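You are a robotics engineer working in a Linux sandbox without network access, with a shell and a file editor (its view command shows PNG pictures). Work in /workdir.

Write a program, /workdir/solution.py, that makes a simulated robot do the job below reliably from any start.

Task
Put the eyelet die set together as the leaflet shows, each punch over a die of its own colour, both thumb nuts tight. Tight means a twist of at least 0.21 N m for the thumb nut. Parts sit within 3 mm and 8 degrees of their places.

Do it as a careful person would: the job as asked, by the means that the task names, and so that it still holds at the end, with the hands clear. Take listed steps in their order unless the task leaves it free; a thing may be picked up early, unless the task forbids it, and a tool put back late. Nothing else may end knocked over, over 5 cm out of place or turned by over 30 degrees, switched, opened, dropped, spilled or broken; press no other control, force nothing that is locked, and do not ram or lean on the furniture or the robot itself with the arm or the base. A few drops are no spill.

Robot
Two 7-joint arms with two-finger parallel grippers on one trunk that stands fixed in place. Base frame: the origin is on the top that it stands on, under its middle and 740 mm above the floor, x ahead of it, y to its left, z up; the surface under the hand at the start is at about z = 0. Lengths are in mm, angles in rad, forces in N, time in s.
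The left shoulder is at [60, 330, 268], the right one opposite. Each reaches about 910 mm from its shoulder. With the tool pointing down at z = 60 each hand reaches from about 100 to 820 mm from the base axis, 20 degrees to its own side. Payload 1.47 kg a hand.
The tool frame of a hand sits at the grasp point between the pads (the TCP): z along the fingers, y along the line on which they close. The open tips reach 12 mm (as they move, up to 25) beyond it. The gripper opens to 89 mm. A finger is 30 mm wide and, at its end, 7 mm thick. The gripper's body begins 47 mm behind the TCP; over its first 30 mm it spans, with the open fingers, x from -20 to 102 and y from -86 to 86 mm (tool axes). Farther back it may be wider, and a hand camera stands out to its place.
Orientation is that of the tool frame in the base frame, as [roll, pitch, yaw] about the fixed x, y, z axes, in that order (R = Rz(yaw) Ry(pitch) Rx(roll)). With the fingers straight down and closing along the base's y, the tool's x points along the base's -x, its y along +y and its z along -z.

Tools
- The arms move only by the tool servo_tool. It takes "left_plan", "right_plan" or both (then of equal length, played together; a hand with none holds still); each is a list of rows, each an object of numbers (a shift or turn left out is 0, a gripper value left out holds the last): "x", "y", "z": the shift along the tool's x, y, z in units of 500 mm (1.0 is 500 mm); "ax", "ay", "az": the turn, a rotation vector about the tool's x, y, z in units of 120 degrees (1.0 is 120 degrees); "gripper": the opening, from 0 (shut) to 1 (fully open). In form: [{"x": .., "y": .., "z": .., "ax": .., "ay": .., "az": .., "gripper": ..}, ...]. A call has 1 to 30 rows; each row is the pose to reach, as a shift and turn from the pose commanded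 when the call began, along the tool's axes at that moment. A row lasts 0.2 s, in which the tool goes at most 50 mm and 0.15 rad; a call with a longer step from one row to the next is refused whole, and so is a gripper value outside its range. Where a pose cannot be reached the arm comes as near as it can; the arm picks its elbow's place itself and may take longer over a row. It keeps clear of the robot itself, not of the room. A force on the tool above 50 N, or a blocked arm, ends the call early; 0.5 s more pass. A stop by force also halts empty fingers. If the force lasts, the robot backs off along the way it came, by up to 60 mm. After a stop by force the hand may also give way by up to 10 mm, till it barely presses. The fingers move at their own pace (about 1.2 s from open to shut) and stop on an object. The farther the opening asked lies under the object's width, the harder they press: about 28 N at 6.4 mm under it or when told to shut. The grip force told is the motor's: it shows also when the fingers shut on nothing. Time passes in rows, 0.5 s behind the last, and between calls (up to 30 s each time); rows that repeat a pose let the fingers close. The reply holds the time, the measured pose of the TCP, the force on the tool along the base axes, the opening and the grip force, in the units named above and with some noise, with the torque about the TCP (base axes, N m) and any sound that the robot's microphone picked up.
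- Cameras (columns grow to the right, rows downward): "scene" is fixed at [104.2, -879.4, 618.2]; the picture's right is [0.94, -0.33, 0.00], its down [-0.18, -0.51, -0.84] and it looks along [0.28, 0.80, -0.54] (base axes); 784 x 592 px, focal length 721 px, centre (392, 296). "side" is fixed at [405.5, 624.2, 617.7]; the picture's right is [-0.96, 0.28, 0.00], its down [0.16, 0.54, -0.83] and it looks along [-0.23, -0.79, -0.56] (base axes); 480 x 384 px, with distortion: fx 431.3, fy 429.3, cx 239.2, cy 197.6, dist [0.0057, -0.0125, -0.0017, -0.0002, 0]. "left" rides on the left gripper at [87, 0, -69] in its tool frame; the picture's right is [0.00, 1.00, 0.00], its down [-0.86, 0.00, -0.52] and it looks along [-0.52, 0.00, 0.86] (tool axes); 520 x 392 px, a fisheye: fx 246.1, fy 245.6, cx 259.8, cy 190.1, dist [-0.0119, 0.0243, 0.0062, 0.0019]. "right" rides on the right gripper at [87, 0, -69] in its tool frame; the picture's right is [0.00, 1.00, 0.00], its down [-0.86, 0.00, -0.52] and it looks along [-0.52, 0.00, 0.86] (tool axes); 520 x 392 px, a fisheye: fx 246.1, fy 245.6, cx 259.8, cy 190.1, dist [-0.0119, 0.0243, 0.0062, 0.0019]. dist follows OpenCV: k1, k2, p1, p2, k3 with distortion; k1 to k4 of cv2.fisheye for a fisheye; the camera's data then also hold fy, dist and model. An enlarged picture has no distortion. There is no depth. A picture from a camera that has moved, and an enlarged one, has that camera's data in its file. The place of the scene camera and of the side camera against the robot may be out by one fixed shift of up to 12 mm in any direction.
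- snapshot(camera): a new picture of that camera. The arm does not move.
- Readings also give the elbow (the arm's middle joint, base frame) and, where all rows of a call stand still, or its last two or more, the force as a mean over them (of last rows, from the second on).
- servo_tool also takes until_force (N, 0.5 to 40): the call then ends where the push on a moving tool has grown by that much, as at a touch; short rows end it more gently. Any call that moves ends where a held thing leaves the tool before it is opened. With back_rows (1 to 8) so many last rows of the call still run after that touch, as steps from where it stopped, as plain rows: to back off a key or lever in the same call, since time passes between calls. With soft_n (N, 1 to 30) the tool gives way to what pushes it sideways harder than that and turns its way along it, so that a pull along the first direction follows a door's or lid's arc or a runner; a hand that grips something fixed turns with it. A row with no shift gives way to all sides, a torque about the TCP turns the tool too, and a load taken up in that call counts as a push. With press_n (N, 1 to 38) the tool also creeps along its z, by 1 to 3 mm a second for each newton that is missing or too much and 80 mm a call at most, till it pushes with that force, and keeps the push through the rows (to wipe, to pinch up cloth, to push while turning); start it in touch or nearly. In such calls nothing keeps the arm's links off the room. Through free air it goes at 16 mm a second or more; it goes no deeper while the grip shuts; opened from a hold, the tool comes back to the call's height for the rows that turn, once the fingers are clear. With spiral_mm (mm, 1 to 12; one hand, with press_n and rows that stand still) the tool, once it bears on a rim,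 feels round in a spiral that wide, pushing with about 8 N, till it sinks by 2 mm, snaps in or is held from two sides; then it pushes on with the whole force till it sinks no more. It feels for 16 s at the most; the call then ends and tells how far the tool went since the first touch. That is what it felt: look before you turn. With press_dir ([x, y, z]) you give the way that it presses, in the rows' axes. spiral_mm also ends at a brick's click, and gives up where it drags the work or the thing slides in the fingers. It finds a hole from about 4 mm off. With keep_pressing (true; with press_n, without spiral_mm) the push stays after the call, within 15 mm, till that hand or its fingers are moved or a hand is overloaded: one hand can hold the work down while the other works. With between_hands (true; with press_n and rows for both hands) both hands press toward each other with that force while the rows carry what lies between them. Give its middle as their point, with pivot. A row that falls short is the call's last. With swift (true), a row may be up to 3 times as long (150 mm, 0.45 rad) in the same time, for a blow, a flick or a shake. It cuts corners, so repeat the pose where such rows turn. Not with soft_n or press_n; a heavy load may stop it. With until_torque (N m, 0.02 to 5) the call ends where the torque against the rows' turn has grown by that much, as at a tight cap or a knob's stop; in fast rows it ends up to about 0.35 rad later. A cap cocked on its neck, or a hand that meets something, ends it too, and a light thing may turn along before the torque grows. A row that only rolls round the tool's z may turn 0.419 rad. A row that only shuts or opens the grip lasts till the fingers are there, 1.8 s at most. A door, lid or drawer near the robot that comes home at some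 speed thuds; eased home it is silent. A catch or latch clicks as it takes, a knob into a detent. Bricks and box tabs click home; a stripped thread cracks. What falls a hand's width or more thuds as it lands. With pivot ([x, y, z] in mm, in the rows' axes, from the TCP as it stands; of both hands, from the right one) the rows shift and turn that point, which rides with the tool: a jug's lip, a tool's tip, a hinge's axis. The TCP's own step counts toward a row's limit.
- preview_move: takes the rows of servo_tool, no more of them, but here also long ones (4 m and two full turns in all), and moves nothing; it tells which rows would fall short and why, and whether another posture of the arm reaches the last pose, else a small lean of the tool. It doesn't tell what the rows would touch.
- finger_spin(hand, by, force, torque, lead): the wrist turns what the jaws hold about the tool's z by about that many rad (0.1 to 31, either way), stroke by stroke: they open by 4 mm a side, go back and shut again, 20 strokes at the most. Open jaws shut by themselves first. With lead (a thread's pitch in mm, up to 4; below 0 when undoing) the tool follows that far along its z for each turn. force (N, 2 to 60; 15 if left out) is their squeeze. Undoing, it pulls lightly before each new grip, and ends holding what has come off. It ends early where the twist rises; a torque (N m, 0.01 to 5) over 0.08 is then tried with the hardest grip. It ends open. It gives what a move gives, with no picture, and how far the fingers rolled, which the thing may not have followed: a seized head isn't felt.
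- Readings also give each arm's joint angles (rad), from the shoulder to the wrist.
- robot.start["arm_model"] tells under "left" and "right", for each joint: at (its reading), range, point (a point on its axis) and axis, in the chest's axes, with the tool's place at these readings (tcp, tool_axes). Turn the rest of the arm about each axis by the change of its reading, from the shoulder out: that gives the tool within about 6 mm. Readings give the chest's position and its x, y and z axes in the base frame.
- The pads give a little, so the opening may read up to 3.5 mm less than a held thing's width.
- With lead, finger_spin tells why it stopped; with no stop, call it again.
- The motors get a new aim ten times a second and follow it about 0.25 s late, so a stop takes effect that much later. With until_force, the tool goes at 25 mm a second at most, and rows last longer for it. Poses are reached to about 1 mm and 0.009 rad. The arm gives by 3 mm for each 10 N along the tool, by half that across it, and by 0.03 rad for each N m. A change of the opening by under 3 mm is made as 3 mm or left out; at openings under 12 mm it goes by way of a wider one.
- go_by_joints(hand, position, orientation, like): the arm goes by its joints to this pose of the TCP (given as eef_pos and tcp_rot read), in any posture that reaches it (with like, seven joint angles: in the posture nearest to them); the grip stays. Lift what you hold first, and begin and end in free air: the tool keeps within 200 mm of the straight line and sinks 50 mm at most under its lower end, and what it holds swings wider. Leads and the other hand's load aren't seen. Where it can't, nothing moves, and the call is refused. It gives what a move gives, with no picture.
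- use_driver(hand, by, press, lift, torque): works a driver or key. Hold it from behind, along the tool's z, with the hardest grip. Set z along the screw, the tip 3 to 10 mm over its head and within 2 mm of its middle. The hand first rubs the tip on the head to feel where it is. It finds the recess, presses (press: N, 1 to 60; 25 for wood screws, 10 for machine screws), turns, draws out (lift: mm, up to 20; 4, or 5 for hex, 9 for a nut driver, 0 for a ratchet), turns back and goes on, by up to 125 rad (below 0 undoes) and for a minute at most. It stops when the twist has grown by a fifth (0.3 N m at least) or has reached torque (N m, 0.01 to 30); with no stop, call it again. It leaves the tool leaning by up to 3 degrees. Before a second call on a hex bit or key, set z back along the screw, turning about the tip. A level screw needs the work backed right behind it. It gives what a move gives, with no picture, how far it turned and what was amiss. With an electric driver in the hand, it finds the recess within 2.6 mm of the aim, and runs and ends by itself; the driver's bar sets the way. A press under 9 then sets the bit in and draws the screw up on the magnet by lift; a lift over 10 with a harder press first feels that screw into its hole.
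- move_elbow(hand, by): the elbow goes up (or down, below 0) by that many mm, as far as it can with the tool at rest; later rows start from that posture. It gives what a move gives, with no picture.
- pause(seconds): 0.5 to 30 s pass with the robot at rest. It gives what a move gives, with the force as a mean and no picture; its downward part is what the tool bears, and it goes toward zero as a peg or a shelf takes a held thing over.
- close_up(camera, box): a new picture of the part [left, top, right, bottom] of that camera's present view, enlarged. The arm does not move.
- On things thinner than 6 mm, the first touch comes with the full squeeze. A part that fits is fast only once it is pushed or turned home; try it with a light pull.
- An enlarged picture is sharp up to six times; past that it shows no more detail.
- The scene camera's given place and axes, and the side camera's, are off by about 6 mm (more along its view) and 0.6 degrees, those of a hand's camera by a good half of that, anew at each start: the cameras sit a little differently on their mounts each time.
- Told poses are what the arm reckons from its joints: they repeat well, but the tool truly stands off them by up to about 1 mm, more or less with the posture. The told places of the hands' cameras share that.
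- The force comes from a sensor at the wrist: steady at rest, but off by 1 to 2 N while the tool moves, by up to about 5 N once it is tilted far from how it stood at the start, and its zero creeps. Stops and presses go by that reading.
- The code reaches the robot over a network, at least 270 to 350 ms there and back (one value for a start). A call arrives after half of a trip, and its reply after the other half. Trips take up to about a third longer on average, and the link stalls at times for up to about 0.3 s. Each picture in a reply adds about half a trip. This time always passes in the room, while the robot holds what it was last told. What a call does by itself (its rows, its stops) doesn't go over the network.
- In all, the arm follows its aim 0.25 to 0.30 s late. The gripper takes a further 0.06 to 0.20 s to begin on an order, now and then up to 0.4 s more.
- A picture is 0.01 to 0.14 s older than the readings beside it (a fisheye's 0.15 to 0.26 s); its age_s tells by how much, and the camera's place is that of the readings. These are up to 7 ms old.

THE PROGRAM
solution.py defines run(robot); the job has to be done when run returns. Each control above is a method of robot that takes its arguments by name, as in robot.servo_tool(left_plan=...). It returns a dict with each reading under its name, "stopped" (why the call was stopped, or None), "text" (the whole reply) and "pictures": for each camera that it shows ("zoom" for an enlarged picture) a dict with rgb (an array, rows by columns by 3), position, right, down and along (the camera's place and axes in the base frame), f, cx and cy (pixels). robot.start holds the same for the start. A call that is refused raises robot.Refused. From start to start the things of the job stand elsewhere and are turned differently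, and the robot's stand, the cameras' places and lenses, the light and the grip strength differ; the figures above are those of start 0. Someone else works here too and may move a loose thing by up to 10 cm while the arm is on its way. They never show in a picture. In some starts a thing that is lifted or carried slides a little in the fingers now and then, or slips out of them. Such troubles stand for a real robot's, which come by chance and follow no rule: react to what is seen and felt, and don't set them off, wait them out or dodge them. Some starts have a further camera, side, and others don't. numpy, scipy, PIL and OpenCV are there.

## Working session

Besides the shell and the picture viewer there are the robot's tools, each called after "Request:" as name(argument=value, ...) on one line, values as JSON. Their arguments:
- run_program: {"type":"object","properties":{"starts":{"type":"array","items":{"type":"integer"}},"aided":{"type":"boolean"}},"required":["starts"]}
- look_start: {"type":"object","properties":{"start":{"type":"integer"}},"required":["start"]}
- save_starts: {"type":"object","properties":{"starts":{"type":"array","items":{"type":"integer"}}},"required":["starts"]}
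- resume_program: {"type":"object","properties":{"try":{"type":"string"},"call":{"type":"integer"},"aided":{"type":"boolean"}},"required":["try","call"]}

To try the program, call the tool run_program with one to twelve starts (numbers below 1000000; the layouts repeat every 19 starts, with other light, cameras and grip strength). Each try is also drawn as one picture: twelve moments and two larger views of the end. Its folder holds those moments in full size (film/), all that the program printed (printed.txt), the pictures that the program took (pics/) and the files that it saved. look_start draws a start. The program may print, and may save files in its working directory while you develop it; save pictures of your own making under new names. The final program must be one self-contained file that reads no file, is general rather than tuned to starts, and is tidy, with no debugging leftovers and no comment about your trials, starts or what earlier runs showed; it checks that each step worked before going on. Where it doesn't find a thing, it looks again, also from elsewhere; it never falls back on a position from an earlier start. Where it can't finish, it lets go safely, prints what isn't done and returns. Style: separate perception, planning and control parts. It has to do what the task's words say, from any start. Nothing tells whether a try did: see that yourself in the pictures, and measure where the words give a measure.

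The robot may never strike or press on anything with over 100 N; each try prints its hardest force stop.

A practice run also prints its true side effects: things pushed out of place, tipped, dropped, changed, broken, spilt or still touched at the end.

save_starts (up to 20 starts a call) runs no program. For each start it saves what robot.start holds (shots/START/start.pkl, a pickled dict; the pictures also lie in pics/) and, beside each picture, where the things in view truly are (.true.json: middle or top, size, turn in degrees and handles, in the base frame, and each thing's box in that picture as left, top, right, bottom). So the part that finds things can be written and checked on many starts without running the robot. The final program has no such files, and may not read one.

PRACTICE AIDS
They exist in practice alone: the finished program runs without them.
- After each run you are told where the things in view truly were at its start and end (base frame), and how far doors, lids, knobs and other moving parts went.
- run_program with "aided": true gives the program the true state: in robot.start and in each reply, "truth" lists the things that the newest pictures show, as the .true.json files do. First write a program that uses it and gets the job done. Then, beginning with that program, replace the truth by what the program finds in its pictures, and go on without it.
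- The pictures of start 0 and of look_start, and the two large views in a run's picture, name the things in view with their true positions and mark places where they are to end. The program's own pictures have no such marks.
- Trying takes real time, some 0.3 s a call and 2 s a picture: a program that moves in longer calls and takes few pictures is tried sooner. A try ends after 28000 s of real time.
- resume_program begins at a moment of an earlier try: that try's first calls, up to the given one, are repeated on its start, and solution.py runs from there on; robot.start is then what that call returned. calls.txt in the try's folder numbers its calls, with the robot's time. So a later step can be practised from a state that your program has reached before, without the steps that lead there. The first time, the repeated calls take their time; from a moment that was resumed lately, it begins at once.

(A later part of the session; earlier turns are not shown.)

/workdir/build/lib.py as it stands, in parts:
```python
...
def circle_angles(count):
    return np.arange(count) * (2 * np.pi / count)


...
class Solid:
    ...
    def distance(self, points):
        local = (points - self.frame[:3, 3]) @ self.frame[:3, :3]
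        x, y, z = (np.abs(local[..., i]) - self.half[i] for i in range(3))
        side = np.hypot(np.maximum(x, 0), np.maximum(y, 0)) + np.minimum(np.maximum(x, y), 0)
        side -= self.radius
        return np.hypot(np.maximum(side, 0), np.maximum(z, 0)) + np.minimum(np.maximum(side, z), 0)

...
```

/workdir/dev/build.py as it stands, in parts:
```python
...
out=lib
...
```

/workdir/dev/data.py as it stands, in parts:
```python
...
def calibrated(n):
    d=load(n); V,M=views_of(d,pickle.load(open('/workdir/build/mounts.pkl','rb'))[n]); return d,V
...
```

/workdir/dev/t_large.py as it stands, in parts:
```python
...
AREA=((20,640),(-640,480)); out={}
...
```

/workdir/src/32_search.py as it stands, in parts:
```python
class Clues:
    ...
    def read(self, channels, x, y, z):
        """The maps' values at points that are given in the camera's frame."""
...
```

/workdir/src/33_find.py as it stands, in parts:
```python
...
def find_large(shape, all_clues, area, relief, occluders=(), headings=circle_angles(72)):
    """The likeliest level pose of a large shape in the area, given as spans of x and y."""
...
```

```bash
cd /workdir; cat src/32_search.py src/33_find.py; cat dev/data.py dev/t_large.py
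```

```text
class Clues:
    """A view boiled down for searching: one map for each edge direction and one for each colour.

    The maps are above zero where they speak for a thing and below zero where they speak against
    it.  Edges of known things, and all that the screens hide, say nothing.
    """

    SCALE, DIRECTIONS = 1.25, 8

    def __init__(self, view, slack, known=(), screens=()):
        self.view, self.camera, self.zoom = view, view.camera, min(1.0, self.SCALE / view.scale)
        size = tuple(np.round(view.size * self.zoom).astype(int))
        dx, dy = gradients(cv2.resize(view.image, size, interpolation=cv2.INTER_AREA), 0.8)
        doubled = dot(dx, dx) - dot(dy, dy) + 2j * dot(dx, dy)
        strength = np.sqrt(np.abs(doubled))
        noise = np.percentile(strength[::3, ::3], 40)
        crest = strength / np.maximum(cv2.dilate(strength, np.ones((3, 3))), 1e-6)
        sharp = strength - cv2.erode(strength, np.ones((7, 7)))
        edges = ramp(sharp, 1.5 * noise + 0.5, 2.5 * noise + 5) * crest ** 3
        explained = self.outlines(known, size)
        edges[explained] = 0
        self.edges = [(edges * (0.5 + 0.5 * np.cos(np.angle(doubled) - angle)) ** 5).astype(np.float32)
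                      for angle in circle_angles(self.DIRECTIONS)]
        spread = [self.widened(edge, slack) for edge in self.edges]
        maps = [np.where(explained, np.maximum(edge - 0.35, -0.1), edge - 0.35) for edge in spread]
        tones = np.moveaxis(cv2.resize(view.tones, size, interpolation=cv2.INTER_NEAREST_EXACT), -1, 0)
        maps += [rule(*tones) - 0.5 for rule in COLOURS.values()]
        coarse = grid(*(np.linspace(0, length - 1, 96) for length in view.size))
        screened = hidden(screens, view.eye, view.on_level(coarse, 15), 3.0).reshape(96, 96).T
        self.open = cv2.resize(screened.astype(np.float32), size) < 0.5
        self.maps = np.pad(np.array(maps, np.float32) * self.open, ((0, 0), (1, 1), (1, 1)))

    def outlines(self, things, size):
        mask = np.zeros(size[::-1], np.uint8)
        for thing in things:
            edges = thing.shape.outline(apply(inverse(thing.pose), self.view.eye))
            ends = edges[:, None, :3] + edges[:, None, 3:] * [[-0.5], [0.5]]
            pixels = np.clip(self.view.pixels(apply(thing.pose, ends)) * self.zoom, -5000, 5000)
            cv2.polylines(mask, np.round(pixels).astype(np.int32), False, 1, 3)
        return mask > 0

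    @staticmethod
    def widened(edge, slack):
        result = grown = edge
        for step in range(1, slack + 2):
            grown = cv2.dilate(grown, cv2.getStructuringElement(step % 2, (3, 3)))
            result = np.maximum(result, grown * (1 - 0.6 * (step / (slack + 1)) ** 2))
        return result

    def read(self, channels, x, y, z):
        """The maps' values at points that are given in the camera's frame."""
        _, height, width = self.maps.shape
        factor = np.float32(self.view.focal * self.zoom) / np.maximum(z, 1)
        middle = ((self.view.centre + 0.5) * self.zoom + 1).astype(np.float32)
        columns = np.clip(x * factor + middle[0], 0, width - 1).astype(np.int32)
        rows = np.clip(y * factor + middle[1], 0, height - 1).astype(np.int32)
        return self.maps.ravel()[(channels * height + rows) * width + columns]

    def look_up(self, image, points):
        """An image of the maps' size read at points in the room; nan where they are not seen."""
        pixels = self.view.pixels(points)
        values = sample(np.where(self.open, image, np.nan).astype(np.float32), pixels * self.zoom)
        return np.where(self.view.shows(pixels, 8), values, np.nan)

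    def colour(self, name):
        return self.maps[self.DIRECTIONS + list(COLOURS).index(name), 1:-1, 1:-1] + 0.5


@functools.lru_cache(maxsize=None)
def templates(shape):
    """Evenly spread edges, and the length that each stands for, seen from 0, 5, 10 ... degrees."""
    count, results, weights = 44 if shape.is_round else 90, [], []
    for sight in direction(np.radians(np.arange(0, 181 if shape.is_round else 1, 5.0)), 0.0):
        edges = shape.outline(shape.middle + sight * (350 if shape.is_round else 5000))
        edges = edges[edges[:, 2] < 150]
        lengths = np.cumsum(norm(np.cross(edges[:, 3:], sight)))
        results.append(edges[np.searchsorted(lengths, (np.arange(count) + 0.5) / count * lengths[-1])])
        weights.append(lengths[-1] / count)
    return np.array(results), np.array(weights)


def weigh_poses(shape, turns, origins, all_clues):
    """The evidence for the shape in each of the turns at each of that turn's origins."""
    table, lengths = templates(shape)
    core = shape.core[np.linspace(0, len(shape.core) - 1, 16).astype(int)]
    core_weight = colour_weight(shape) * len(shape.core) / len(core)
    total = np.zeros(origins.shape[:2], np.float32)
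    for clues in all_clues:
        to_camera = inverse(clues.camera)
        places = apply(to_camera, origins).astype(np.float32)
        seen = np.flatnonzero(clues.view.shows(clues.view.project(places[0]), -0.6 * shape.reach))
        if not len(seen):
            continue
        frames, index = turns, np.zeros(len(turns), int)
        if shape.is_round:
            sight = unit(clues.view.eye - origins.mean((0, 1)))
            frames = frame_along(turns[:, :3, 2], sight)
            index = np.round(np.degrees(np.arccos(turns[:, :3, 2] @ sight)) / 5).astype(int)
        points, pieces = (rotate(to_camera @ frames, table[index][..., part])
                          for part in (slice(3), slice(3, 6)))
        near = places[:, seen].mean(1, keepdims=True) + points
        along = clues.view.project(near + pieces) - clues.view.project(near)
        angles = np.arctan2(along[..., 0], -along[..., 1]) / np.pi
        channels = np.round(angles * clues.DIRECTIONS).astype(np.int32) % clues.DIRECTIONS
        colour = clues.DIRECTIONS + list(COLOURS).index(shape.colour)
        channels = np.pad(channels, ((0, 0), (0, len(core))), constant_values=colour)
        points = np.hstack([points, rotate(to_camera @ frames, core)]).astype(np.float32)
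        values = clues.read(channels[:, None], *(places[:, seen, None, axis] + points[:, None, :, axis]
                                                 for axis in range(3)))
        total[:, seen] += (values[..., :-len(core)].sum(-1) * lengths[index, None]
                           + values[..., -len(core):].sum(-1) * core_weight)
    return total


class Relief:
    """The heights of what a part may rest on, with the edges drawn back a little."""

    CORNER, SIZE = np.array([-150, -900]), (1050, 1800)

    def __init__(self, things):
        heights = np.zeros(self.SIZE, np.float32)
        for thing in sorted(things, key=lambda thing: thing.centre[2]):
            for corners in sorted((solid.corners() for solid in thing.solids), key=lambda c: c[:, 2].max()):
                outline = cv2.convexHull(self.cells(corners)[:, ::-1].copy())
                cv2.fillConvexPoly(heights, outline, float(corners[:, 2].max()))
            for x, y, radius, floor in thing.shape.holes:
                centre = self.cells(apply(thing.pose, [x, y, 0]))[::-1].tolist()
                cv2.circle(heights, centre, round(radius), floor, -1)
        self.heights = cv2.erode(heights, np.ones((5, 5)))

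    def cells(self, points):
        cells = np.round(points[..., :2] - self.CORNER).astype(np.int32)
        return np.clip(cells, 0, np.array(self.SIZE, np.int32) - 1)

    def drop(self, shape, turns, spots):
        """The shape's origins when, in each turn, it is let down with its middle over each spot."""
        support = shape.core * [1, 1, 0] if not shape.is_round else np.vstack(
            [rim(radius, z)[::max(1, int(radius / 2.5)), :3] for radius, z in shape.profile])
        offsets = rotate(turns, support - shape.middle)
        cells = self.cells(spots[None, :, None, :2] + offsets[:, None, :, :2])
        heights = (self.heights[cells[..., 0], cells[..., 1]] - offsets[:, None, :, 2]).max(-1)
        middles = np.dstack([np.broadcast_to(spots[:, :2], heights.shape + (2,)), heights])
        return middles - rotate(turns, shape.middle[None])


@functools.lru_cache(maxsize=None)
def all_turns(shape):
    """Every way a round part may point, more finely for the long ones."""
    step = np.radians(15 if shape.height > 40 else 20)
    last = 90 if shape.has_equal_ends else 180
    tilts = [tilt for tilt in (0, 20, 40, 60, 78, 90, 102, 120, 150, 180) if tilt <= last]
    axes = [direction(tilt, circle_angles(max(1, round(2 * np.pi * np.sin(tilt) / step))))
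            for tilt in np.radians(tilts)]
    return frame_along(np.vstack(axes), Z)


def best_poses(scores, turns, origins, count, apart):
    """The best poses, each differing from the better ones in its turn or in its place."""
    scores, poses = scores.copy(), []
    for _ in range(count):
        turn_index, place = np.unravel_index(scores.argmax(), scores.shape)
        poses.append(shift(*origins[turn_index, place]) @ turns[turn_index])
        alike = apart[0](turns, turns[turn_index])[:, None]
        scores[alike & (norm(origins - origins[turn_index, place]) < apart[1])] = -np.inf
    return poses
FLAT = np.array([8, 8, 0, 0, 0, 0.08])
LOOSE = np.array([3, 3, 3, 0.25, 0.25, 0])
LOOSE_PLATE = np.array([5, 5, 3, 0.03, 0.03, 0.06])


def mean_seen(values):
    """The mean over the first axis of the values that are not nan, and how many there are."""
    count = np.isfinite(values).sum(0)
    return np.nansum(values, 0) / np.maximum(count, 1), count


def showing(views, point, border=0):
    return [view for view in views if view.shows(view.pixels(point), border * view.scale)]


def find_large(shape, all_clues, area, relief, occluders=(), headings=circle_angles(72)):
    """The likeliest level pose of a large shape in the area, given as spans of x and y."""
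    xs, ys = (np.arange(*span, 6.0) for span in area)
    spots = grid(xs, ys, [min(shape.core[:, 2].mean(), 20) + 10])
    cover = mean_seen([clues.look_up(clues.colour(shape.colour), spots.reshape(len(xs), -1, 3))
                       for clues in all_clues])[0]
    width = min(np.ptp(shape.hull[:, :2], axis=0).min(), 130)
    cover = ndimage.uniform_filter(cover, max(2, round(width / 6))).ravel()
    spots = spots[np.argsort(-cover)[:2500]]
    spots = spots[np.sort(-cover)[:len(spots)] < -0.35 * cover.max()]
    if not len(spots):
        return None
    turns = turn(Z, headings)
    origins = relief.drop(shape, turns, spots)
    scores = np.vstack([weigh_poses(shape, turns[part], origins[part], all_clues)
                        for part in np.array_split(np.arange(len(turns)), 6)])
    guesses = best_poses(scores, turns, origins, 3, (lambda a, b: a[:, :3, 0] @ b[:3, 0] > 0.9, 30))
    views = [clues.view for clues in all_clues]
    found = [refine(Thing(shape, guess), showing(views, guess[:3, 3], -0.7 * shape.reach), FLAT,
                    occluders, (4, 3, 2, 1.5, 1, 0.7, 0.5)) for guess in guesses]
    return max(found, key=lambda thing: thing.evidence)


def promising_spots(all_clues, area):
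    """Places where the pictures agree on edges that run all ways, as round parts have them."""
    xs, ys = (np.arange(*span, 3.0) for span in area)
    roundness = []
    for clues in all_clues:
        radius = 8 * clues.view.scale * clues.zoom
        density = np.sort([cv2.GaussianBlur(edge * clues.open, (0, 0), radius) for edge in clues.edges], 0)
        roundness.append(np.sqrt(np.maximum(density[:5].mean(0) * radius, 0)))
    votes = np.zeros((len(xs), len(ys)))
    for height in (8, 22, 38):
        spots = grid(xs, ys, [height]).reshape(len(xs), -1, 3)
        mean, count = mean_seen([clues.look_up(image, spots) for clues, image in zip(all_clues, roundness)])
        votes = np.maximum(votes, mean * count / (count + 0.3))
    peaks = np.argwhere((votes == ndimage.maximum_filter(votes, 7)) & (votes > 0.17))
    strengths = votes[tuple(peaks.T)]
    return [(np.array([xs[i], ys[j], 20]), votes[i, j]) for i, j in peaks[np.argsort(-strengths)]]


def identify(spot, shapes, all_clues, relief, occluders, radius=12):
    """The round part that best explains the pictures near the spot."""
    all_clues = [clues for clues in all_clues if np.isfinite(clues.look_up(clues.open, spot[None])[0])]
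    if not all_clues:
        return None
    offsets = grid(*[np.arange(-radius, radius + 1, 2.0)] * 2, [0])
    spots = spot + offsets[norm(offsets) <= radius + 1]
    around = spot + grid(*[np.arange(-14, 15, 3.5)] * 2, [0])
    guesses = []
    for shape in shapes:
        if np.nanmax([clues.look_up(clues.colour(shape.colour), around) for clues in all_clues]) < 0.6:
            continue
        turns = all_turns(shape)
        origins = relief.drop(shape, turns, spots)
        scores = weigh_poses(shape, turns, origins, all_clues)
        poses = best_poses(scores, turns, origins, 3, (lambda a, b: a[:, :3, 2] @ b[:3, 2] > 0.75, 99))
        guesses += [(scores.max(), Thing(shape, guess)) for guess in poses]
    best = max([score for score, _ in guesses], default=0)
    views = [clues.view for clues in all_clues]
    occluders = [solid for solid in occluders if solid.distance(spot) < 70]
    found = [refine(guess, views, LOOSE, occluders, (1.5, 1.2, 0.9, 0.7, 0.5))
             for score, guess in guesses if score > max(0.55 * best, 0)]
    return max(found, key=lambda thing: thing.evidence, default=None)
import pickle, glob, cv2, numpy as np, sys
sys.path.insert(0,'/workdir/build')
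np.set_printoptions(suppress=True,precision=2,linewidth=200)
def folder(n): return glob.glob(f'/workdir/runs/02[012]_start{n}')[0]
def load(f):
    """record, and its pictures each with the last readings"""
    if isinstance(f,int): f=folder(f)
    d=pickle.load(open(f+'/rec.pkl','rb')); files=sorted(glob.glob(f+'/pics/*_zoom.png'),key=lambda p:int(p.split('/')[-1].split('_')[0])); pics=[]; last=d['start']
    for k,(name,kw,r) in enumerate(d['log']):
        if not isinstance(r,dict): continue
        if name=='close_up':
            p=dict(r['pictures']['zoom']); p['file']=files[len(pics)] if len(pics)<len(files) else None; p['side']=kw['camera']; p['read']=last; p['call']=k; pics.append(p)
        elif 'right_eef_pos' in r: last=r
    d['pics']=pics
    return d
def rgb(p):
    if 'rgb' not in p: p['rgb']=cv2.imread(p['file'])[:,:,::-1].copy()
    return p
def sheet(ims,cols,name='/workdir/view/m.png',size=None):
    if size: ims=[cv2.resize(i,None,fx=size/max(i.shape[:2]),fy=size/max(i.shape[:2]),interpolation=cv2.INTER_AREA if size<max(i.shape[:2]) else cv2.INTER_CUBIC) for i in ims]
    h=max(i.shape[0] for i in ims); w=max(i.shape[1] for i in ims); rows=(len(ims)+cols-1)//cols
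    M=np.zeros((rows*h,cols*w,3),np.uint8)
    for k,i in enumerate(ims): M[(k//cols)*h:(k//cols)*h+i.shape[0],(k%cols)*w:(k%cols)*w+i.shape[1]]=i if i.ndim==3 else i[...,None]
    cv2.imwrite(name,M[:,:,::-1])
import lib as S
def tool_of(p):
    r=p['read']; s=p['side']
    return S.pose(S.Rotation.from_euler('xyz',r[s+'_tcp_rot']).as_matrix(),r[s+'_eef_pos'])
def views_of(d,mounts=None):
    mounts=mounts or dict(left=np.eye(4),right=np.eye(4)); out=[]; cams={s:S.Camera(mounts[s]) for s in mounts}
    for p,t in zip(d['pics'],d['extra']):
        v=S.View(rgb(p),tool_of(p),cams[p['side']],380 if t[0]=='survey' else 300); v.tag=t[0]; v.side=p['side']; v.rgb=p['rgb']; out.append(v)
    for s in cams: cams[s].balance([v for v in out if v.side==s and v.tag=='survey'])
    return out,mounts
def truth(d,name): return [t for t in d['start']['truth'] if t['name']==name]
def flat(t): return S.shift(t['centre'][0],t['centre'][1],t['foot_top_z'][0])@S.turn(S.Z,np.radians(t['yaw']))
def draw(v,things,k=1.0,crop=None,half=40,occ=()):
    im=v.rgb; off=np.zeros(2)
    if crop is not None:
        c=S.apply(S.inverse(v.camera),crop); u=v.project(c); h=half*v.focal/c[2]; k=k/(2*h); off=u-h
        im=cv2.warpAffine(im,np.array([[k,0,-off[0]*k],[0,k,-off[1]*k]]),(int(round(2*h*k)),)*2,flags=cv2.INTER_CUBIC)
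    else: im=cv2.warpAffine(im,np.array([[k,0,0],[0,k,0]],float),tuple(int(x) for x in v.size*k),flags=cv2.INTER_CUBIC)
    for t in things:
        T=S.inverse(v.camera)@t.pose; e=t.shape.outline(S.inverse(T)[:3,3])
        e=e[~S.hidden(occ,v.camera[:3,3],S.apply(t.pose,e[:,:3]),-.4)]
        for u in (v.project(S.apply(T,e[:,:3]))-off)*k:
            if np.abs(u).max()<3000: cv2.circle(im,tuple(int(x) for x in u*16),10,(255,0,255),-1,cv2.LINE_AA,4)
    return im
def calibrated(n):
    d=load(n); V,M=views_of(d,pickle.load(open('/workdir/build/mounts.pkl','rb'))[n]); return d,V
def ortho(v,x0,x1,y0,y1,z,k=2,T=np.eye(4),step=20):
    """rows: x downward, columns: y rightward"""
    xs=np.arange(x0,x1,1/k); ys=np.arange(y0,y1,1/k); P=S.apply(T,S.grid(xs,ys,[z])).reshape(len(xs),len(ys),3)
    u=v.project(S.apply(S.inverse(v.camera),P)).astype(np.float32); im=cv2.remap(v.rgb,u,None,cv2.INTER_CUBIC)
    for x in range(int(np.ceil(x0/step))*step,int(x1),step):
        r=int((x-x0)*k); cv2.line(im,(0,r),(8,r),(255,255,0)); cv2.putText(im,str(x),(10,r+4),0,.35,(255,255,0))
    for y in range(int(np.ceil(y0/step))*step,int(y1),step):
        c=int((y-y0)*k); cv2.line(im,(c,0),(c,8),(255,255,0)); cv2.putText(im,str(y),(c-10,20),0,.35,(255,255,0))
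    return im
def nearest(V,p,n=1,tag='survey'):
    return sorted([v for v in V if v.tag==tag],key=lambda v:S.norm(v.camera[:2,3]-p[:2]))[:n]
from data import *
import time
AREA=((20,640),(-640,480)); out={}
for n in map(int,sys.argv[1:]):
    d,V=calibrated(n); V=[v for v in V if v.tag=='survey']; t0=time.time()
    C=[S.Clues(v,3,screens=S.TRUNK) for v in V]; t1=time.time(); row=[]; things=[]; flat0=S.Relief([])
    lf=S.find_large(S.LEAFLET,C,((420,640),(-400,200)),flat0,headings=np.radians(np.arange(-10,11,2.))); things.append(lf)
    for sh in (S.SHOE,S.TOOL_BOARD,S.HEEL_BOARD,S.RACK): things.append(S.find_large(sh,C,AREA,flat0))
    rel=S.Relief(things[1:])
    for sh in (S.HOLDER,S.STRIKER,S.FENCE): things.append(S.find_large(sh,C,AREA,rel))
    for t in things:
        tr=truth(d,t.shape.name); e=S.inverse(flat(tr[0]))@t.pose if tr else t.pose
        row.append(f"{t.shape.name[:5]} {t.match:.2f}/{t.tint:.2f} {e[0,3]:.0f},{e[1,3]:.0f},{e[2,3]:.0f},{np.degrees(np.arctan2(e[1,0],e[0,0])):.0f}")
    print(n,f'{t1-t0:.1f}s {time.time()-t1:.1f}s',' | '.join(row),flush=True)
```

```bash
cd /workdir; cat src/40_kinematics.py src/41_routes.py src/50_arm.py; cat dev/main_survey.py dev/rec.py dev/build.py dev/fake.py
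```

```text
# ======================================================================================
# Planning
# ======================================================================================

class Kinematics:
    """One arm's chain.  Its third joint is kept at zero, which holds the elbow up."""

    WRIST_LENGTH = 247.0
    LIMIT_MARGIN = np.array([0.1, 0.1, 0.1, 0.01, 0.1, 0.1, 0.1])

    def __init__(self, start, side):
        model = start["arm_model"][side]
        chest = pose(np.transpose(start["chest axes"]), start["chest position"])
        self.rest, self.limits = np.array(model["at"]), np.array(model["range"])
        self.points = apply(chest, model["point"])
        self.axes = unit(rotate(chest, model["axis"]))
        self.tool = chest @ pose(np.transpose(model["tool_axes"]), model["tcp"])
        self.shoulder = self.points[0]

    def chain(self, joints):
        """The tool's poses and the joints' points and axes for rows of joint angles."""
        frames, points, axes = pose(position=np.zeros((len(joints), 3))), [], []
        for point, axis, angles in zip(self.points, self.axes, (joints - self.rest).T):
            points.append(frames[:, :3, :3] @ point + frames[:, :3, 3])
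            axes.append(frames[:, :3, :3] @ axis)
            frames = frames @ shift(*point) @ turn(axis, angles) @ shift(*-point)
        return frames @ self.tool, np.stack(points, 1), np.stack(axes, 1)

    def solve(self, targets):
        """Joint angles for a stack of tool poses, and whether each pose is well within reach."""
        wrist = targets[:, :3, 3] - self.WRIST_LENGTH * targets[:, :3, 2] - self.shoulder
        joints = np.tile([0.0, -0.2, 0.0, 2.1, 0.0, 1.2, 0.0], (len(targets), 1))
        joints[:, 0] = np.arctan2(wrist[:, 1], wrist[:, 0]) * self.axes[0, 2]
        tools, _, axes = self.chain(joints)
        roll = (inverse(tools) @ targets)[:, :2, :2]
        angle = np.arctan2(roll[:, 1, 0] - roll[:, 0, 1], roll[:, 0, 0] + roll[:, 1, 1])
        joints[:, 6] = angle * dot(axes[:, 6], tools[:, :3, 2])
        for _ in range(16):
            tools, points, axes = self.chain(joints)
            error = np.hstack([(targets - tools)[:, :3, 3] / 300,
                               rotation_vector(targets @ inverse(tools))])
            if np.abs(error).max() < 1e-4:
                break
            levers = np.cross(axes, tools[:, None, :3, 3] - points) / 300
            jacobian = np.concatenate([levers, axes], 2)
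            jacobian[:, 2] = 0
            gram = np.swapaxes(jacobian, 1, 2) @ jacobian + 1e-3 * np.eye(6)
            step = (jacobian @ np.linalg.solve(gram, error[..., None]))[..., 0]
            joints += step / np.maximum(1, np.abs(step).max(1, keepdims=True) / 0.5)
        joints[:, 6] = (joints[:, 6] + np.pi) % (2 * np.pi) - np.pi
        low, high = self.limits[:, 0] + self.LIMIT_MARGIN, self.limits[:, 1] - self.LIMIT_MARGIN
        inside = ((joints > low) & (joints < high)).all(1) & (np.abs(joints[:, 0]) < 2.2)
        regular = (joints[:, 3] > 0.6) & (np.abs(joints[:, 4]) < 1.7) & (joints[:, 5] > 0.25)
        return joints, (norm(error) < 2e-3) & inside & regular
class Body:
    """Spheres that move as one, bundled so that far bundles can be skipped."""

    RANGE = 60.0
    FLOOR_ALLOWANCE = 1.5

    def __init__(self, spheres):
        self.spheres = spheres
        labels = np.unique(np.round(spheres[:, :3] / 50), axis=0, return_inverse=True)[1].ravel()
        groups = [spheres[labels == label] for label in range(labels.max() + 1)]
        self.bundles = np.stack([np.resize(group[first:first + 12], (12, 4))
                                 for group in groups for first in range(0, len(group), 12)])
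        self.centres = self.bundles[..., :3].mean(1)
        spread = norm(self.bundles[..., :3] - self.centres[:, None])
        self.extents = (spread + self.bundles[..., 3]).max(1)

    def clearance(self, frames, solids, enough=RANGE):
        """The free distance to the solids in each of the frames, counted up to what is enough."""
        centres = apply(frames, self.centres)
        least = np.full(len(frames), float(enough))
        for solid in solids:
            near = solid.distance(centres) - self.extents < least[:, None]
            frame, bundle = np.nonzero(near & (least[:, None] > 0))
            spheres = self.bundles[bundle]
            gaps = solid.distance(apply(frames[frame], spheres[..., :3])) - spheres[..., 3]
            np.minimum.at(least, frame, gaps.min(1) + self.FLOOR_ALLOWANCE * solid.floor)
        return least


@functools.lru_cache(maxsize=None)
def hand_body(gap):
    return Body(hand_spheres(gap))


def forearm_clearance(arm, joints, solids):
    _, points, _ = arm.kinematics.chain(joints)
    spheres = np.concatenate([np.linspace(points[:, 3], points[:, 4], 6, axis=1)[:, 1:],
                              points[:, 6:] + 0.5 * (points[:, 4:5] - points[:, 6:])], 1)
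    return np.min([solid.distance(spheres).min(1) for solid in solids], 0) - 50


def reachable(arm, tools, solids):
    """Joint angles for the tool poses, and whether the arm gets there with its forearm clear."""
    if not len(tools):
        return np.zeros((0, 7)), np.zeros(0, bool)
    joints, ok = arm.kinematics.solve(tools)
    return joints, ok & (forearm_clearance(arm, joints, solids) > 8)


def effort(joints, other):
    """About how many seconds it takes to go from one posture to another."""
    return norm((joints - other) * [2.0, 1.5, 0.0, 1.5, 1.0, 1.0, 1.0])


def strain(joints):
    """A cost, like seconds, for postures that are folded up, stretched out or rolled to the end."""
    folded = np.maximum(-0.9 - joints[:, 1], 0) + np.maximum(joints[:, 3] - 2.9, 0)
    stretched = np.maximum(1.0 - joints[:, 3], 0)
    return 10 * (folded + stretched) + 3 * np.maximum(np.abs(joints[:, 6]) - 2.3, 0)


def raised(tool, height):
    return shift(z=max(0.0, height - tool[2, 3])) @ tool


@dataclass
class Route:
    postures: np.ndarray
    tools: np.ndarray
    clearance: float


def plan_route(arm, goal, body, solids, margin=12.0):
    """A clear way through joint space to the goal: straight, higher up, or by the bench's middle."""
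    hub = frame_along(-Z, goal[:3, 0], (330, 0.5 * goal[1, 3], 280))
    detours = [[]] + [[raised(arm.pose, height), raised(goal, height)] for height in (170, 240, 320)]
    detours += [[raised(arm.pose, out), hub, raised(goal, back)] for out in (0, 240) for back in (0, 240)]
    ends = body.clearance(np.stack([arm.pose, goal]), solids).min()
    for detour in detours:
        joints, ok = arm.kinematics.solve(np.stack(detour + [goal]))
        if detour:
            joints[0, 6] += 2 * np.pi * np.round((arm.joints[6] - joints[0, 6]) / (2 * np.pi))
        if not ok[bool(detour):].all() or norm(arm.kinematics.chain(joints)[0][0, :3, 3]
                                               - (detour + [goal])[0][:3, 3]) > 5:
            continue
        postures = np.vstack([arm.joints, joints])
        steps = np.vstack([np.linspace(a, b, int(np.abs(b - a).max() / 0.03) + 2)[1:]
                           for a, b in zip(postures, postures[1:])])
        tools = arm.kinematics.chain(steps)[0]
        free = body.clearance(tools, solids).min()
        if free > min(margin, ends - 2) and forearm_clearance(arm, steps, solids).min() > -5:
            tools[-1] = goal
            return Route(postures[1:], tools, free)
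    return None


def camera_poses(target, distance, tilts):
    """Tool poses that show the target above the fingers, and the directions they look from."""
    sights = np.vstack([direction(tilt, circle_angles(8 if tilt else 1)) for tilt in tilts])
    sights = np.repeat(sights, 16, axis=0)
    rolls = direction(np.pi / 2, np.resize(circle_angles(16), len(sights)))
    eyes = frame_along(-sights, rolls, target + distance * sights)
    return eyes @ inverse(shift(*CAMERA[:3, 3]) @ turn(Y, -0.245)), sights


def plan_looks(arm, target, distance, count, solids, varied=False):
    """Tool poses for pictures of the target from well separated directions, in a handy order.

    Varied pictures also differ in the turn of the hand.
    """
    tools, sights = camera_poses(target, distance, (0.0, 0.24, 0.48, 0.7))
    eyes = target + distance * sights
    usable = hand_body(FULL_GAP).clearance(tools, solids + [HEADROOM], 25) > 20
    for solid in solids:
        if not solid.floor and solid.distance(target) > 12:
            usable &= ~solid.hides(target, eyes, 8.0)
    tools, sights = tools[usable], sights[usable]
    joints, usable = reachable(arm, tools, solids)
    slant = np.arccos(sights[:, 2])
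    cost = 6 * slant if count == 1 else 8 * np.maximum(slant - 0.5, 0)
    cost += strain(joints)
    chosen, posture = [], arm.joints
    while len(chosen) < count and usable.any():
        best = np.argmin(np.where(usable, cost + effort(joints, posture), np.inf))
        chosen.append(tools[best])
        posture = joints[best]
        usable &= sights @ sights[best] < np.cos(0.44)
        if varied:
            usable &= np.abs(joints[:, 6] - posture[6]) > 0.9
    return chosen
# ======================================================================================
# Control
# ======================================================================================

class Setback(Exception):
    """A step did not go as planned; the job takes a new look and tries again."""


def between(start, end, step, step_angle):
    """Poses on the straight way from start to end, without the start."""
    change = inverse(start) @ end
    twist = np.r_[change[:3, 3], rotation_vector(change)]
    count = int(max(norm(twist[:3]) / step, norm(twist[3:]) / step_angle)) + 1
    return [start @ from_twist(twist * (index + 1) / count) for index in range(count)]


def thinned(start, tools, step, step_angle):
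    """As few of the finely spaced poses as keep each step within the limits."""
    kept = [start]
    for tool, following in zip(tools, tools[1:]):
        change = inverse(kept[-1]) @ following
        if norm(change[:3, 3]) > step or norm(rotation_vector(change)) > step_angle:
            kept.append(tool)
    return kept[1:] + [tools[-1]]


class Arm:
    """One arm with its gripper and its camera."""

    STEP, STEP_ANGLE, ROWS = 45.0, 0.14, 30

    def __init__(self, robot, side):
        self.robot, self.side = robot, side
        self.kinematics = Kinematics(robot.start, side)
        outward = np.sign(self.kinematics.shoulder[1])
        self.park = frame_along(-Z, [1, outward, 0], (270, 560 * outward, 330))
        self.mount = np.eye(4)
        self.read(robot.start)

    def read(self, reply):
        def value(name):
            return np.array(reply[f"{self.side}_{name}"], float)

        self.pose = pose(Rotation.from_euler("xyz", value("tcp_rot")).as_matrix(), value("eef_pos"))
        self.joints, self.gap = value("joint angles"), float(value("finger_gap"))
        self.force, self.moment = value("ft_force"), value("moment")
        return reply["stopped"]

    def play(self, tools, gap=None, **options):
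        """One row for each pose.  Returns why the motion stopped early, or None."""
        for first in range(0, len(tools), self.ROWS):
            changes = inverse(self.pose) @ np.stack(tools[first:first + self.ROWS])
            numbers = np.hstack([changes[:, :3, 3] / 500, rotation_vector(changes) / (2 * np.pi / 3)])
            rows = [dict(zip(("x", "y", "z", "ax", "ay", "az"), row)) for row in numbers.tolist()]
            if gap is not None:
                rows[0]["gripper"] = float(np.clip(gap / 88.7, 0, 1))
            stopped = self.read(self.robot.servo_tool(**{f"{self.side}_plan": rows}, **options))
            if stopped:
                return stopped
        return None

    def move(self, *targets, step=STEP, **options):
        """Go in straight lines through the targets."""
        stops = (self.pose,) + targets
        tools = [tool for start, end in zip(stops, targets)
                 for tool in between(start, end, step, self.STEP_ANGLE)]
        return self.play(tools, **options)

    def set_gap(self, gap):
        self.play([self.pose], gap=gap)

    def follow(self, route, gap=None):
        """Go along a planned route."""
        turning = np.abs(route.postures[-1] - self.joints)[[2, 6]] > (0.4, 1.2)
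        if gap is not None and turning.any() and route.clearance > 50 and len(route.postures) == 1:
            try:
                self.read(self.robot.go_by_joints(
                    hand=self.side, position=route.tools[-1, :3, 3].tolist(),
                    orientation=Rotation.from_matrix(route.tools[-1, :3, :3]).as_euler("xyz").tolist(),
                    like=route.postures[-1].tolist()))
                return self.move(route.tools[-1], gap=gap)
            except self.robot.Refused:
                pass
        tools = list(route.tools)
        while tools:
            stops = thinned(self.pose, tools, self.STEP - 5, self.STEP_ANGLE - 0.01)[:self.ROWS - 4]
            stopped = self.move(*stops, gap=gap)
            if stopped:
                return stopped
            tools = tools[[tool is stops[-1] for tool in tools].index(True) + 1:]
        return None

    def picture(self, target, half_width):
        """An enlarged picture of the space around the target."""
        lens = self.robot.start["pictures"][self.side]
        sight = apply(inverse(self.pose @ CAMERA), target)
        angle = np.arctan2(norm(sight[:2]), sight[2])
        middle = np.array([lens["cx"], lens["cy"]]) + lens["f"] * angle * unit(sight[:2])
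        half = lens["f"] * np.arctan2(half_width, norm(sight))
        size = np.array(lens["rgb"].shape[1::-1])
        middle = np.clip(middle, half, size - half)
        reply = self.robot.close_up(camera=self.side, box=[*(middle - half), *(middle + half)])
        return reply["pictures"]["zoom"]
def go(arm, goal, solids):
    route = plan_route(arm, goal, hand_body(FULL_GAP), solids + [HEADROOM])
    if route is None:
        print('no route', arm.side, goal[:3, 3].round()); return False
    s = arm.follow(route, gap=88.7)
    err = norm(arm.pose[:3, 3] - goal[:3, 3])
    if s or err > 2 or abs(arm.joints[2]) > 0.6: print('go', arm.side, goal[:3, 3].round(), s, round(err, 1), arm.joints.round(2), route.postures[-1].round(2))
    return not s
def run(robot):
    robot = Recorder(robot); tags = []
    try:
        arms = {s: Arm(robot, s) for s in ('right', 'left')}
        wedge = Solid(shift(490, 0, 0) @ turn(Y, np.pi / 6) @ shift(100, 0, 156), np.array([100, 900, 156.]))
        solids = [TABLE, *TRUNK, wedge]
        shoe = [t for t in robot.start['truth'] if t['name'] == 'die shoe'] if isinstance(robot.start['truth'], list) else []
        go(arms['left'], arms['left'].park, solids)
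        for side, ys in (('right', (20, -110, -240, -370, -500)), ('left', (410, 280, 150))):
            arm = arms[side]
            for i, x in enumerate((490, 300, 110)):
                for y in ys[::(-1) ** i]:
                    target = np.array([x, y, 0.])
                    looks = plan_looks(arm, target, 380, 1, solids)
                    if not looks: print('no look', x, y); continue
                    if go(arm, looks[0], solids):
                        arm.picture(target, 165); tags.append(('survey', side, target))
                        shoe += [t for t in robot.log[-1][2].get('truth', []) if t['name'] == 'die shoe']
            print(side, 'survey done', robot.t)
            if shoe:
                target = np.array([*shoe[0]['centre'][:2], 30.])
                for T in plan_looks(arm, target, 300, 5, solids, varied=True):
                    if go(arm, T, solids): arm.picture(target, 122); tags.append(('calib', side, target))
            target = np.array([40, 0, 60.])
            for T in plan_looks(arm, target, 330, 2, solids):
                if go(arm, T, solids): arm.picture(target, 130); tags.append(('mast', side, target))
            go(arm, arm.park, solids)
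            print(side, 'done', robot.t)
    except Exception:
        traceback.print_exc(file=__import__('sys').stdout)
    finally:
        robot.save(tags)
import pickle, time, traceback
class Recorder:
    def __init__(self, robot):
        self._r = robot; self.start = robot.start; self.Refused = robot.Refused; self.log = []
    def __getattr__(self, name):
        f = getattr(self._r, name)
        def call(**kw):
            try:
                r = f(**kw)
            except self.Refused as e:
                self.log.append((name, kw, ('refused', str(e)))); print('REFUSED', name, str(e)[:300]); raise
            c = dict(r); c['pictures'] = {k: {a: b for a, b in v.items() if a != 'rgb'} for k, v in (r.get('pictures') or {}).items()}
            self.log.append((name, kw, c)); self.t = r.get('t', getattr(self, 't', 0) if 't' in self.__dict__ else 0)
            return r
        return call
    def save(self, extra=None):
        s = dict(self.start); s['pictures'] = {k: {a: b for a, b in v.items() if a != 'rgb'} for k, v in (s.get('pictures') or {}).items()}
        pickle.dump(dict(start=s, log=self.log, extra=extra), open('rec.pkl', 'wb'))
"""python3 dev/build.py [main.py]  -> solution.py (dev build when a main is given)"""
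import sys,glob
parts=[open(f).read().strip('\n') for f in sorted(glob.glob('/workdir/src/*.py'))]
lib='\n\n\n'.join(parts)+'\n'
open('/workdir/build/lib.py','w').write(lib)
if len(sys.argv)>1 and sys.argv[1]=='lib': sys.exit()
out=lib
for f in sys.argv[1:]: out+='\n\n'+open(f).read()
open('/workdir/solution.py','w').write(out)
compile(out,'solution.py','exec')
print(len(out.splitlines()),'lines')
"""a kinematic stand-in for the robot, to shake out the code offline"""
import pickle, numpy as np
from scipy.spatial.transform import Rotation
class Fake:
    class Refused(Exception): pass
    def __init__(s, n, S):
        s.S=S; s.start=pickle.load(open(f'/workdir/shots/{n}/start.pkl','rb')); s.start['truth']=[dict(name='die shoe',centre=[321,-100,60])]
        s.st={k:v for k,v in s.start.items() if k not in('pictures','arm_model')}; s.k={d:S.Kinematics(s.start,d) for d in('left','right')}
    def set(s,d,T):
        s.st[d+'_eef_pos']=T[:3,3].tolist(); s.st[d+'_tcp_rot']=Rotation.from_matrix(T[:3,:3]).as_euler('xyz').tolist()
        s.st[d+'_joint angles']=s.k[d].solve(T[None])[0][0].tolist()
    def servo_tool(s,**kw):
        S=s.S
        for d in('left','right'):
            if d+'_plan' in kw:
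                rows=kw[d+'_plan']; assert 1<=len(rows)<=30
                T0=S.pose(Rotation.from_euler('xyz',s.st[d+'_tcp_rot']).as_matrix(),s.st[d+'_eef_pos']); P=T0
                for r in rows:
                    T=T0@S.from_twist(np.array([r['x']*500,r['y']*500,r['z']*500,r['ax']*2.0944,r['ay']*2.0944,r['az']*2.0944]))
                    D=S.inverse(P)@T; assert S.norm(D[:3,3])<=50 and S.norm(S.rotation_vector(D))<=.15; P=T
                s.set(d,P); s.st['t']+=.2*len(rows)+.9
        return dict(s.st)
    def go_by_joints(s,hand,position,orientation,like):
        s.set(hand,s.S.pose(Rotation.from_euler('xyz',orientation).as_matrix(),position)); s.st['t']+=3; return dict(s.st)
    def close_up(s,camera,box):
        s.st['t']+=.5; return dict(s.st,pictures=dict(zoom={}))
```

```bash
cd /workdir; python3 - <<'E'
import re
p='src/32_search.py'; s=open(p).read()
s=s.replace("""        values = clues.read(channels[:, None], *(places[:, seen, None, axis] + points[:, None, :, axis]
                                                 for axis in range(3)))""","""        places = places[:, seen]
        values = clues.read(channels[:, None], *(places[:, :, None, axis] + points[:, None, :, axis]
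                                                 for axis in range(3)))""")
open(p,'w').write(s)
E
python3 dev/build.py lib; cd dev; python3 t_large.py 0 1 2 3
```

```text
0 2.7s 11.9s leafl 0.64/0.95 534,-170,0,1 | die s 0.74/0.88 1,0,0,1 | tool  0.59/0.95 341,83,0,0 | heel  0.58/0.98 331,306,0,90 | plate 0.28/0.96 341,83,0,180 | punch 0.20/0.97 1,-0,-21,-2 | strik 0.26/0.96 -5,0,-21,-180 | edge  0.20/0.74 -1,0,-21,3
1 2.8s 11.6s leafl 0.66/0.94 519,-207,0,-1 | die s 0.50/0.85 1,0,0,-0 | tool  0.53/0.95 342,31,0,-0 | heel  0.52/0.97 333,255,0,90 | plate 0.25/0.95 342,31,0,-180 | punch 0.18/0.98 -7,0,-21,-0 | strik 0.25/0.92 -4,-0,-21,0 | edge  0.35/0.89 1,2,-21,180
2 2.4s 11.4s leafl 0.74/0.91 480,-174,0,3 | die s 0.68/0.86 0,-0,0,-0 | tool  0.55/0.94 293,82,0,0 | heel  0.59/0.96 283,305,0,90 | plate 0.38/0.53 326,-417,0,14 | punch 0.82/1.00 0,-1,0,0 | strik 0.68/0.98 1,-0,0,-180 | edge  0.87/1.00 1,-1,0,0
3 2.2s 11.4s leafl 0.69/0.95 486,-198,0,-0 | die s 0.64/0.84 -0,-0,0,0 | tool  0.57/0.98 292,32,0,-0 | heel  0.48/1.00 283,254,0,90 | plate 0.29/0.98 297,31,0,-0 | punch 0.23/0.97 6,1,-21,0 | strik 0.40/0.69 -202,-132,-21,-89 | edge  0.23/0.81 -2,1,-21,3
```

```bash
cd /workdir; python3 - <<'E'
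p='src/33_find.py'; s=open(p).read()
s=s.replace('''def find_large(shape, all_clues, area, relief, occluders=(), headings=circle_angles(72)):
    """The likeliest level pose of a large shape in the area, given as spans of x and y."""''','''def find_large(shape, all_clues, area, relief, taken=(), headings=circle_angles(72)):
    """The likeliest level pose of a large shape in the area, away from the solids taken."""''')
s=s.replace('''    cover = ndimage.uniform_filter(cover, max(2, round(width / 6))).ravel()
''','''    cover = ndimage.uniform_filter(cover, max(2, round(width / 6))).ravel()
    for solid in taken:
        cover[solid.distance(spots) < 0.4 * width] = 0
''')
s=s.replace("occluders, (4, 3, 2, 1.5, 1, 0.7, 0.5))","taken, (4, 3, 2, 1.5, 1, 0.7, 0.5))")
open(p,'w').write(s)
p='dev/t_large.py'; s=open(p).read()
s=s.replace("things.append(S.find_large(sh,C,AREA,flat0))","things.append(S.find_large(sh,C,AREA,flat0,[x for t in things for x in t.solids]))")
s=s.replace("things.append(S.find_large(sh,C,AREA,rel))","things.append(S.find_large(sh,C,AREA,rel,[x for t in things if t.shape.colour!='wood' for x in t.solids]))")
s+="    out[n]=[(t.shape.name,t.pose) for t in things]\n    pickle.dump(out[n],open(f'/workdir/build/large{n}.pkl','wb'))\n"
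open(p,'w').write(s)
E
python3 dev/build.py lib; cd dev; (OMP_NUM_THREADS=1 python3 t_large.py 0 1 2 3 4 5 6 7 8 9 > /tmp/a.txt &  OMP_NUM_THREADS=1 python3 t_large.py 10 11 12 13 14 15 16 17 18 > /tmp/b.txt; wait); cat /tmp/a.txt /tmp/b.txt
```

```text
0 2.8s 11.0s leafl 0.64/0.95 534,-170,0,1 | die s 0.74/0.88 1,0,0,1 | tool  0.59/0.95 341,83,0,0 | heel  0.58/0.98 331,306,0,90 | plate 0.34/0.54 366,-387,0,12 | punch 0.82/1.00 0,-0,0,-0 | strik 0.72/0.98 -0,-1,0,-180 | edge  0.78/1.00 -1,-1,0,180
1 2.8s 10.7s leafl 0.66/0.94 519,-207,0,-1 | die s 0.50/0.85 1,0,0,-0 | tool  0.53/0.95 342,31,0,-0 | heel  0.52/0.97 333,255,0,90 | plate 0.34/0.53 343,-456,0,180 | punch 0.68/1.00 0,0,0,-0 | strik 0.62/1.00 1,0,0,-1 | edge  0.71/1.00 1,0,0,-0
2 2.4s 10.1s leafl 0.74/0.91 480,-174,0,3 | die s 0.68/0.86 0,-0,0,-0 | tool  0.55/0.94 293,82,0,0 | heel  0.59/0.96 283,305,0,90 | plate 0.38/0.53 326,-417,0,14 | punch 0.82/1.00 0,-1,0,0 | strik 0.68/0.98 1,-0,0,-180 | edge  0.87/1.00 1,-1,0,0
3 2.1s 10.1s leafl 0.69/0.95 486,-198,0,-0 | die s 0.64/0.84 -0,-0,0,0 | tool  0.57/0.98 292,32,0,-0 | heel  0.48/1.00 283,254,0,90 | plate 0.41/0.52 305,-435,0,179 | punch 0.68/1.00 1,-0,0,0 | strik 0.68/1.00 1,-1,0,180 | edge  0.85/1.00 1,-0,0,180
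4 2.1s 10.8s leafl 0.60/0.77 535,-93,0,-0 | die s 0.62/0.87 0,-1,0,-0 | tool  0.54/0.98 343,133,0,-0 | heel  0.57/0.97 333,356,0,90 | plate 0.38/0.53 256,-371,0,-9 | punch 0.76/1.00 1,1,0,-0 | strik 0.70/1.00 0,1,0,-0 | edge  0.73/1.00 0,-0,0,180
5 2.1s 11.4s leafl 0.66/0.92 539,-110,0,0 | die s 0.70/0.87 -1,1,0,-0 | tool  0.62/0.98 342,133,0,-0 | heel  0.55/0.98 333,355,0,-90 | plate 0.29/0.52 302,-345,0,-22 | punch 0.64/1.00 -1,-1,0,0 | strik 0.71/0.99 -1,-1,0,-180 | edge  0.55/1.00 0,-1,0,-180
6 2.3s 11.4s leafl 0.58/0.89 532,-196,0,0 | die s 0.46/0.86 -1,2,0,-0 | tool  0.47/0.98 343,33,0,-0 | heel  0.56/0.96 333,255,0,90 | plate 0.35/0.53 318,-446,0,-2 | punch 0.61/1.00 -2,1,0,-1 | strik 0.60/1.00 -2,1,0,-0 | edge  0.62/1.00 -1,1,0,-0
7 2.3s 11.2s leafl 0.57/0.97 533,-82,0,-2 | die s 0.34/0.86 -1,-0,0,179 | tool  0.55/0.97 343,132,0,0 | heel  0.56/0.98 333,354,0,90 | plate 0.29/0.52 263,-371,0,165 | punch 0.59/1.00 -1,-1,0,-0 | strik 0.60/1.00 -1,-1,0,-0 | edge  0.53/0.99 -1,0,0,0
8 2.4s 11.5s leafl 0.50/0.86 533,41,0,-1 | die s 0.64/0.88 -0,-0,0,0 | tool  0.57/0.99 343,232,0,-0 | heel  0.53/0.97 334,455,0,90 | plate 0.32/0.55 269,-244,0,12 | punch 0.67/1.00 -0,0,0,0 | strik 0.63/0.97 0,-1,0,-0 | edge  0.69/0.96 -0,1,0,-0
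9 2.3s 11.1s leafl 0.47/0.90 533,-116,0,2 | die s 0.60/0.84 -0,0,0,-1 | tool  0.59/0.94 343,132,0,0 | heel  0.51/0.97 333,355,0,90 | plate 0.38/0.56 330,-358,0,167 | punch 0.75/1.00 -0,0,0,0 | strik 0.66/1.00 1,0,0,-180 | edge  0.67/1.00 -0,0,0,0
10 2.8s 10.3s leafl 0.77/0.86 527,-228,0,3 | die s 0.69/0.85 -1,-0,0,0 | tool  0.59/0.95 342,31,0,-0 | heel  0.48/0.96 333,255,0,90 | plate 0.36/0.51 342,-477,0,26 | punch 0.79/1.00 -0,-0,0,0 | strik 0.71/1.00 0,0,0,-180 | edge  0.86/1.00 -0,-0,0,-180bash:  3848 Killed                     OMP_NUM_THREADS=1 python3 t_large.py 10 11 12 13 14 15 16 17 18 > /tmp/b.txt
```

```bash
cd /workdir/dev; python3 - <<'E'
from data import *
d,V=calibrated(0)
for v in V[:3]+V[16:18]: print(v.tag,v.size,v.scale,v.focal)
print(len(V))
for t in d['start']['truth']: print({k:(np.round(v,1).tolist() if not isinstance(v,(str,dict)) and k!='handles' else v) for k,v in t.items() if k not in('box','boxes')})
E
free -m
```

```text
survey [520 520] 1.2923684210526316 491.1
survey [520 520] 1.2892105263157894 489.9
survey [520 520] 1.2878947368421052 489.4
calib [520 520] 1.7713333333333332 531.4
calib [520 520] 1.7713333333333332 531.4
34
{'name': 'die shoe', 'centre': [450.0, -140.0, 60.0], 'size': [200.0, 95.0, 121.0], 'yaw': 98.0, 'tilt': 0, 'foot_top_z': [0.0, 121.0]}
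{'name': 'eyelet die', 'centre': [334.0, -169.0, 13.0], 'size': [20.0, 20.0, 26.0], 'yaw': 76.0, 'tilt': 0, 'foot_top_z': [0.0, 26.0]}
{'name': 'eyelet punch', 'centre': [460.0, 109.0, 7.0], 'size': [18.0, 18.0, 44.0], 'yaw': -173.0, 'tilt': 81, 'foot_top_z': [-5.0, 20.0]}
{'name': 'eyelet die', 'centre': [267.0, -112.0, 13.0], 'size': [20.0, 20.0, 26.0], 'yaw': -117.0, 'tilt': 0, 'foot_top_z': [0.0, 26.0]}
{'name': 'eyelet punch', 'centre': [218.0, 187.0, 7.0], 'size': [18.0, 18.0, 44.0], 'yaw': 11.0, 'tilt': 81, 'foot_top_z': [-5.0, 20.0]}
{'name': 'hook die', 'centre': [300.0, -52.0, 11.0], 'size': [20.0, 20.0, 22.0], 'yaw': 175.0, 'tilt': 0, 'foot_top_z': [0.0, 22.0]}
{'name': 'hook punch', 'centre': [159.0, -117.0, 22.0], 'size': [18.0, 18.0, 44.0], 'yaw': 124.0, 'tilt': 0, 'foot_top_z': [0.0, 44.0]}
{'name': 'hook die', 'centre': [295.0, -235.0, 11.0], 'size': [20.0, 20.0, 22.0], 'yaw': -29.0, 'tilt': 0, 'foot_top_z': [0.0, 22.0]}
{'name': 'hook punch', 'centre': [290.0, -11.0, 31.0], 'size': [18.0, 18.0, 44.0], 'yaw': -87.0, 'tilt': 0, 'foot_top_z': [9.0, 53.0]}
{'name': 'die spring', 'centre': [420.0, 157.0, 31.0], 'size': [27.0, 27.0, 44.0], 'yaw': 75.0, 'tilt': 0, 'foot_top_z': [9.0, 53.0]}
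{'name': 'nylon collar', 'centre': [507.0, 84.0, 5.0], 'size': [26.0, 26.0, 10.0], 'yaw': 79.0, 'tilt': 0, 'foot_top_z': [0.0, 10.0]}
{'name': 'die spring', 'centre': [329.0, -106.0, 22.0], 'size': [27.0, 27.0, 44.0], 'yaw': 6.0, 'tilt': 0, 'foot_top_z': [0.0, 44.0]}
{'name': 'nylon collar', 'centre': [166.0, 116.0, 5.0], 'size': [26.0, 26.0, 10.0], 'yaw': -137.0, 'tilt': 0, 'foot_top_z': [0.0, 10.0]}
{'name': 'punch holder', 'centre': [351.0, -315.0, 28.0], 'size': [190.0, 42.0, 14.0], 'yaw': -168.0, 'tilt': 0, 'foot_top_z': [21.0, 35.0]}
{'name': 'striker plate', 'centre': [366.0, -388.0, 25.0], 'size': [190.0, 42.0, 8.0], 'yaw': -168.0, 'tilt': 0, 'foot_top_z': [21.0, 29.0]}
{'name': 'edge fence', 'centre': [378.0, -449.0, 29.0], 'size': [110.0, 14.0, 16.0], 'yaw': -168.0, 'tilt': 0, 'foot_top_z': [21.0, 37.0]}
               total        used        free      shared  buff/cache   available
Mem:            3984         383        3442          13         377        3600
Swap:              0           0           0
```

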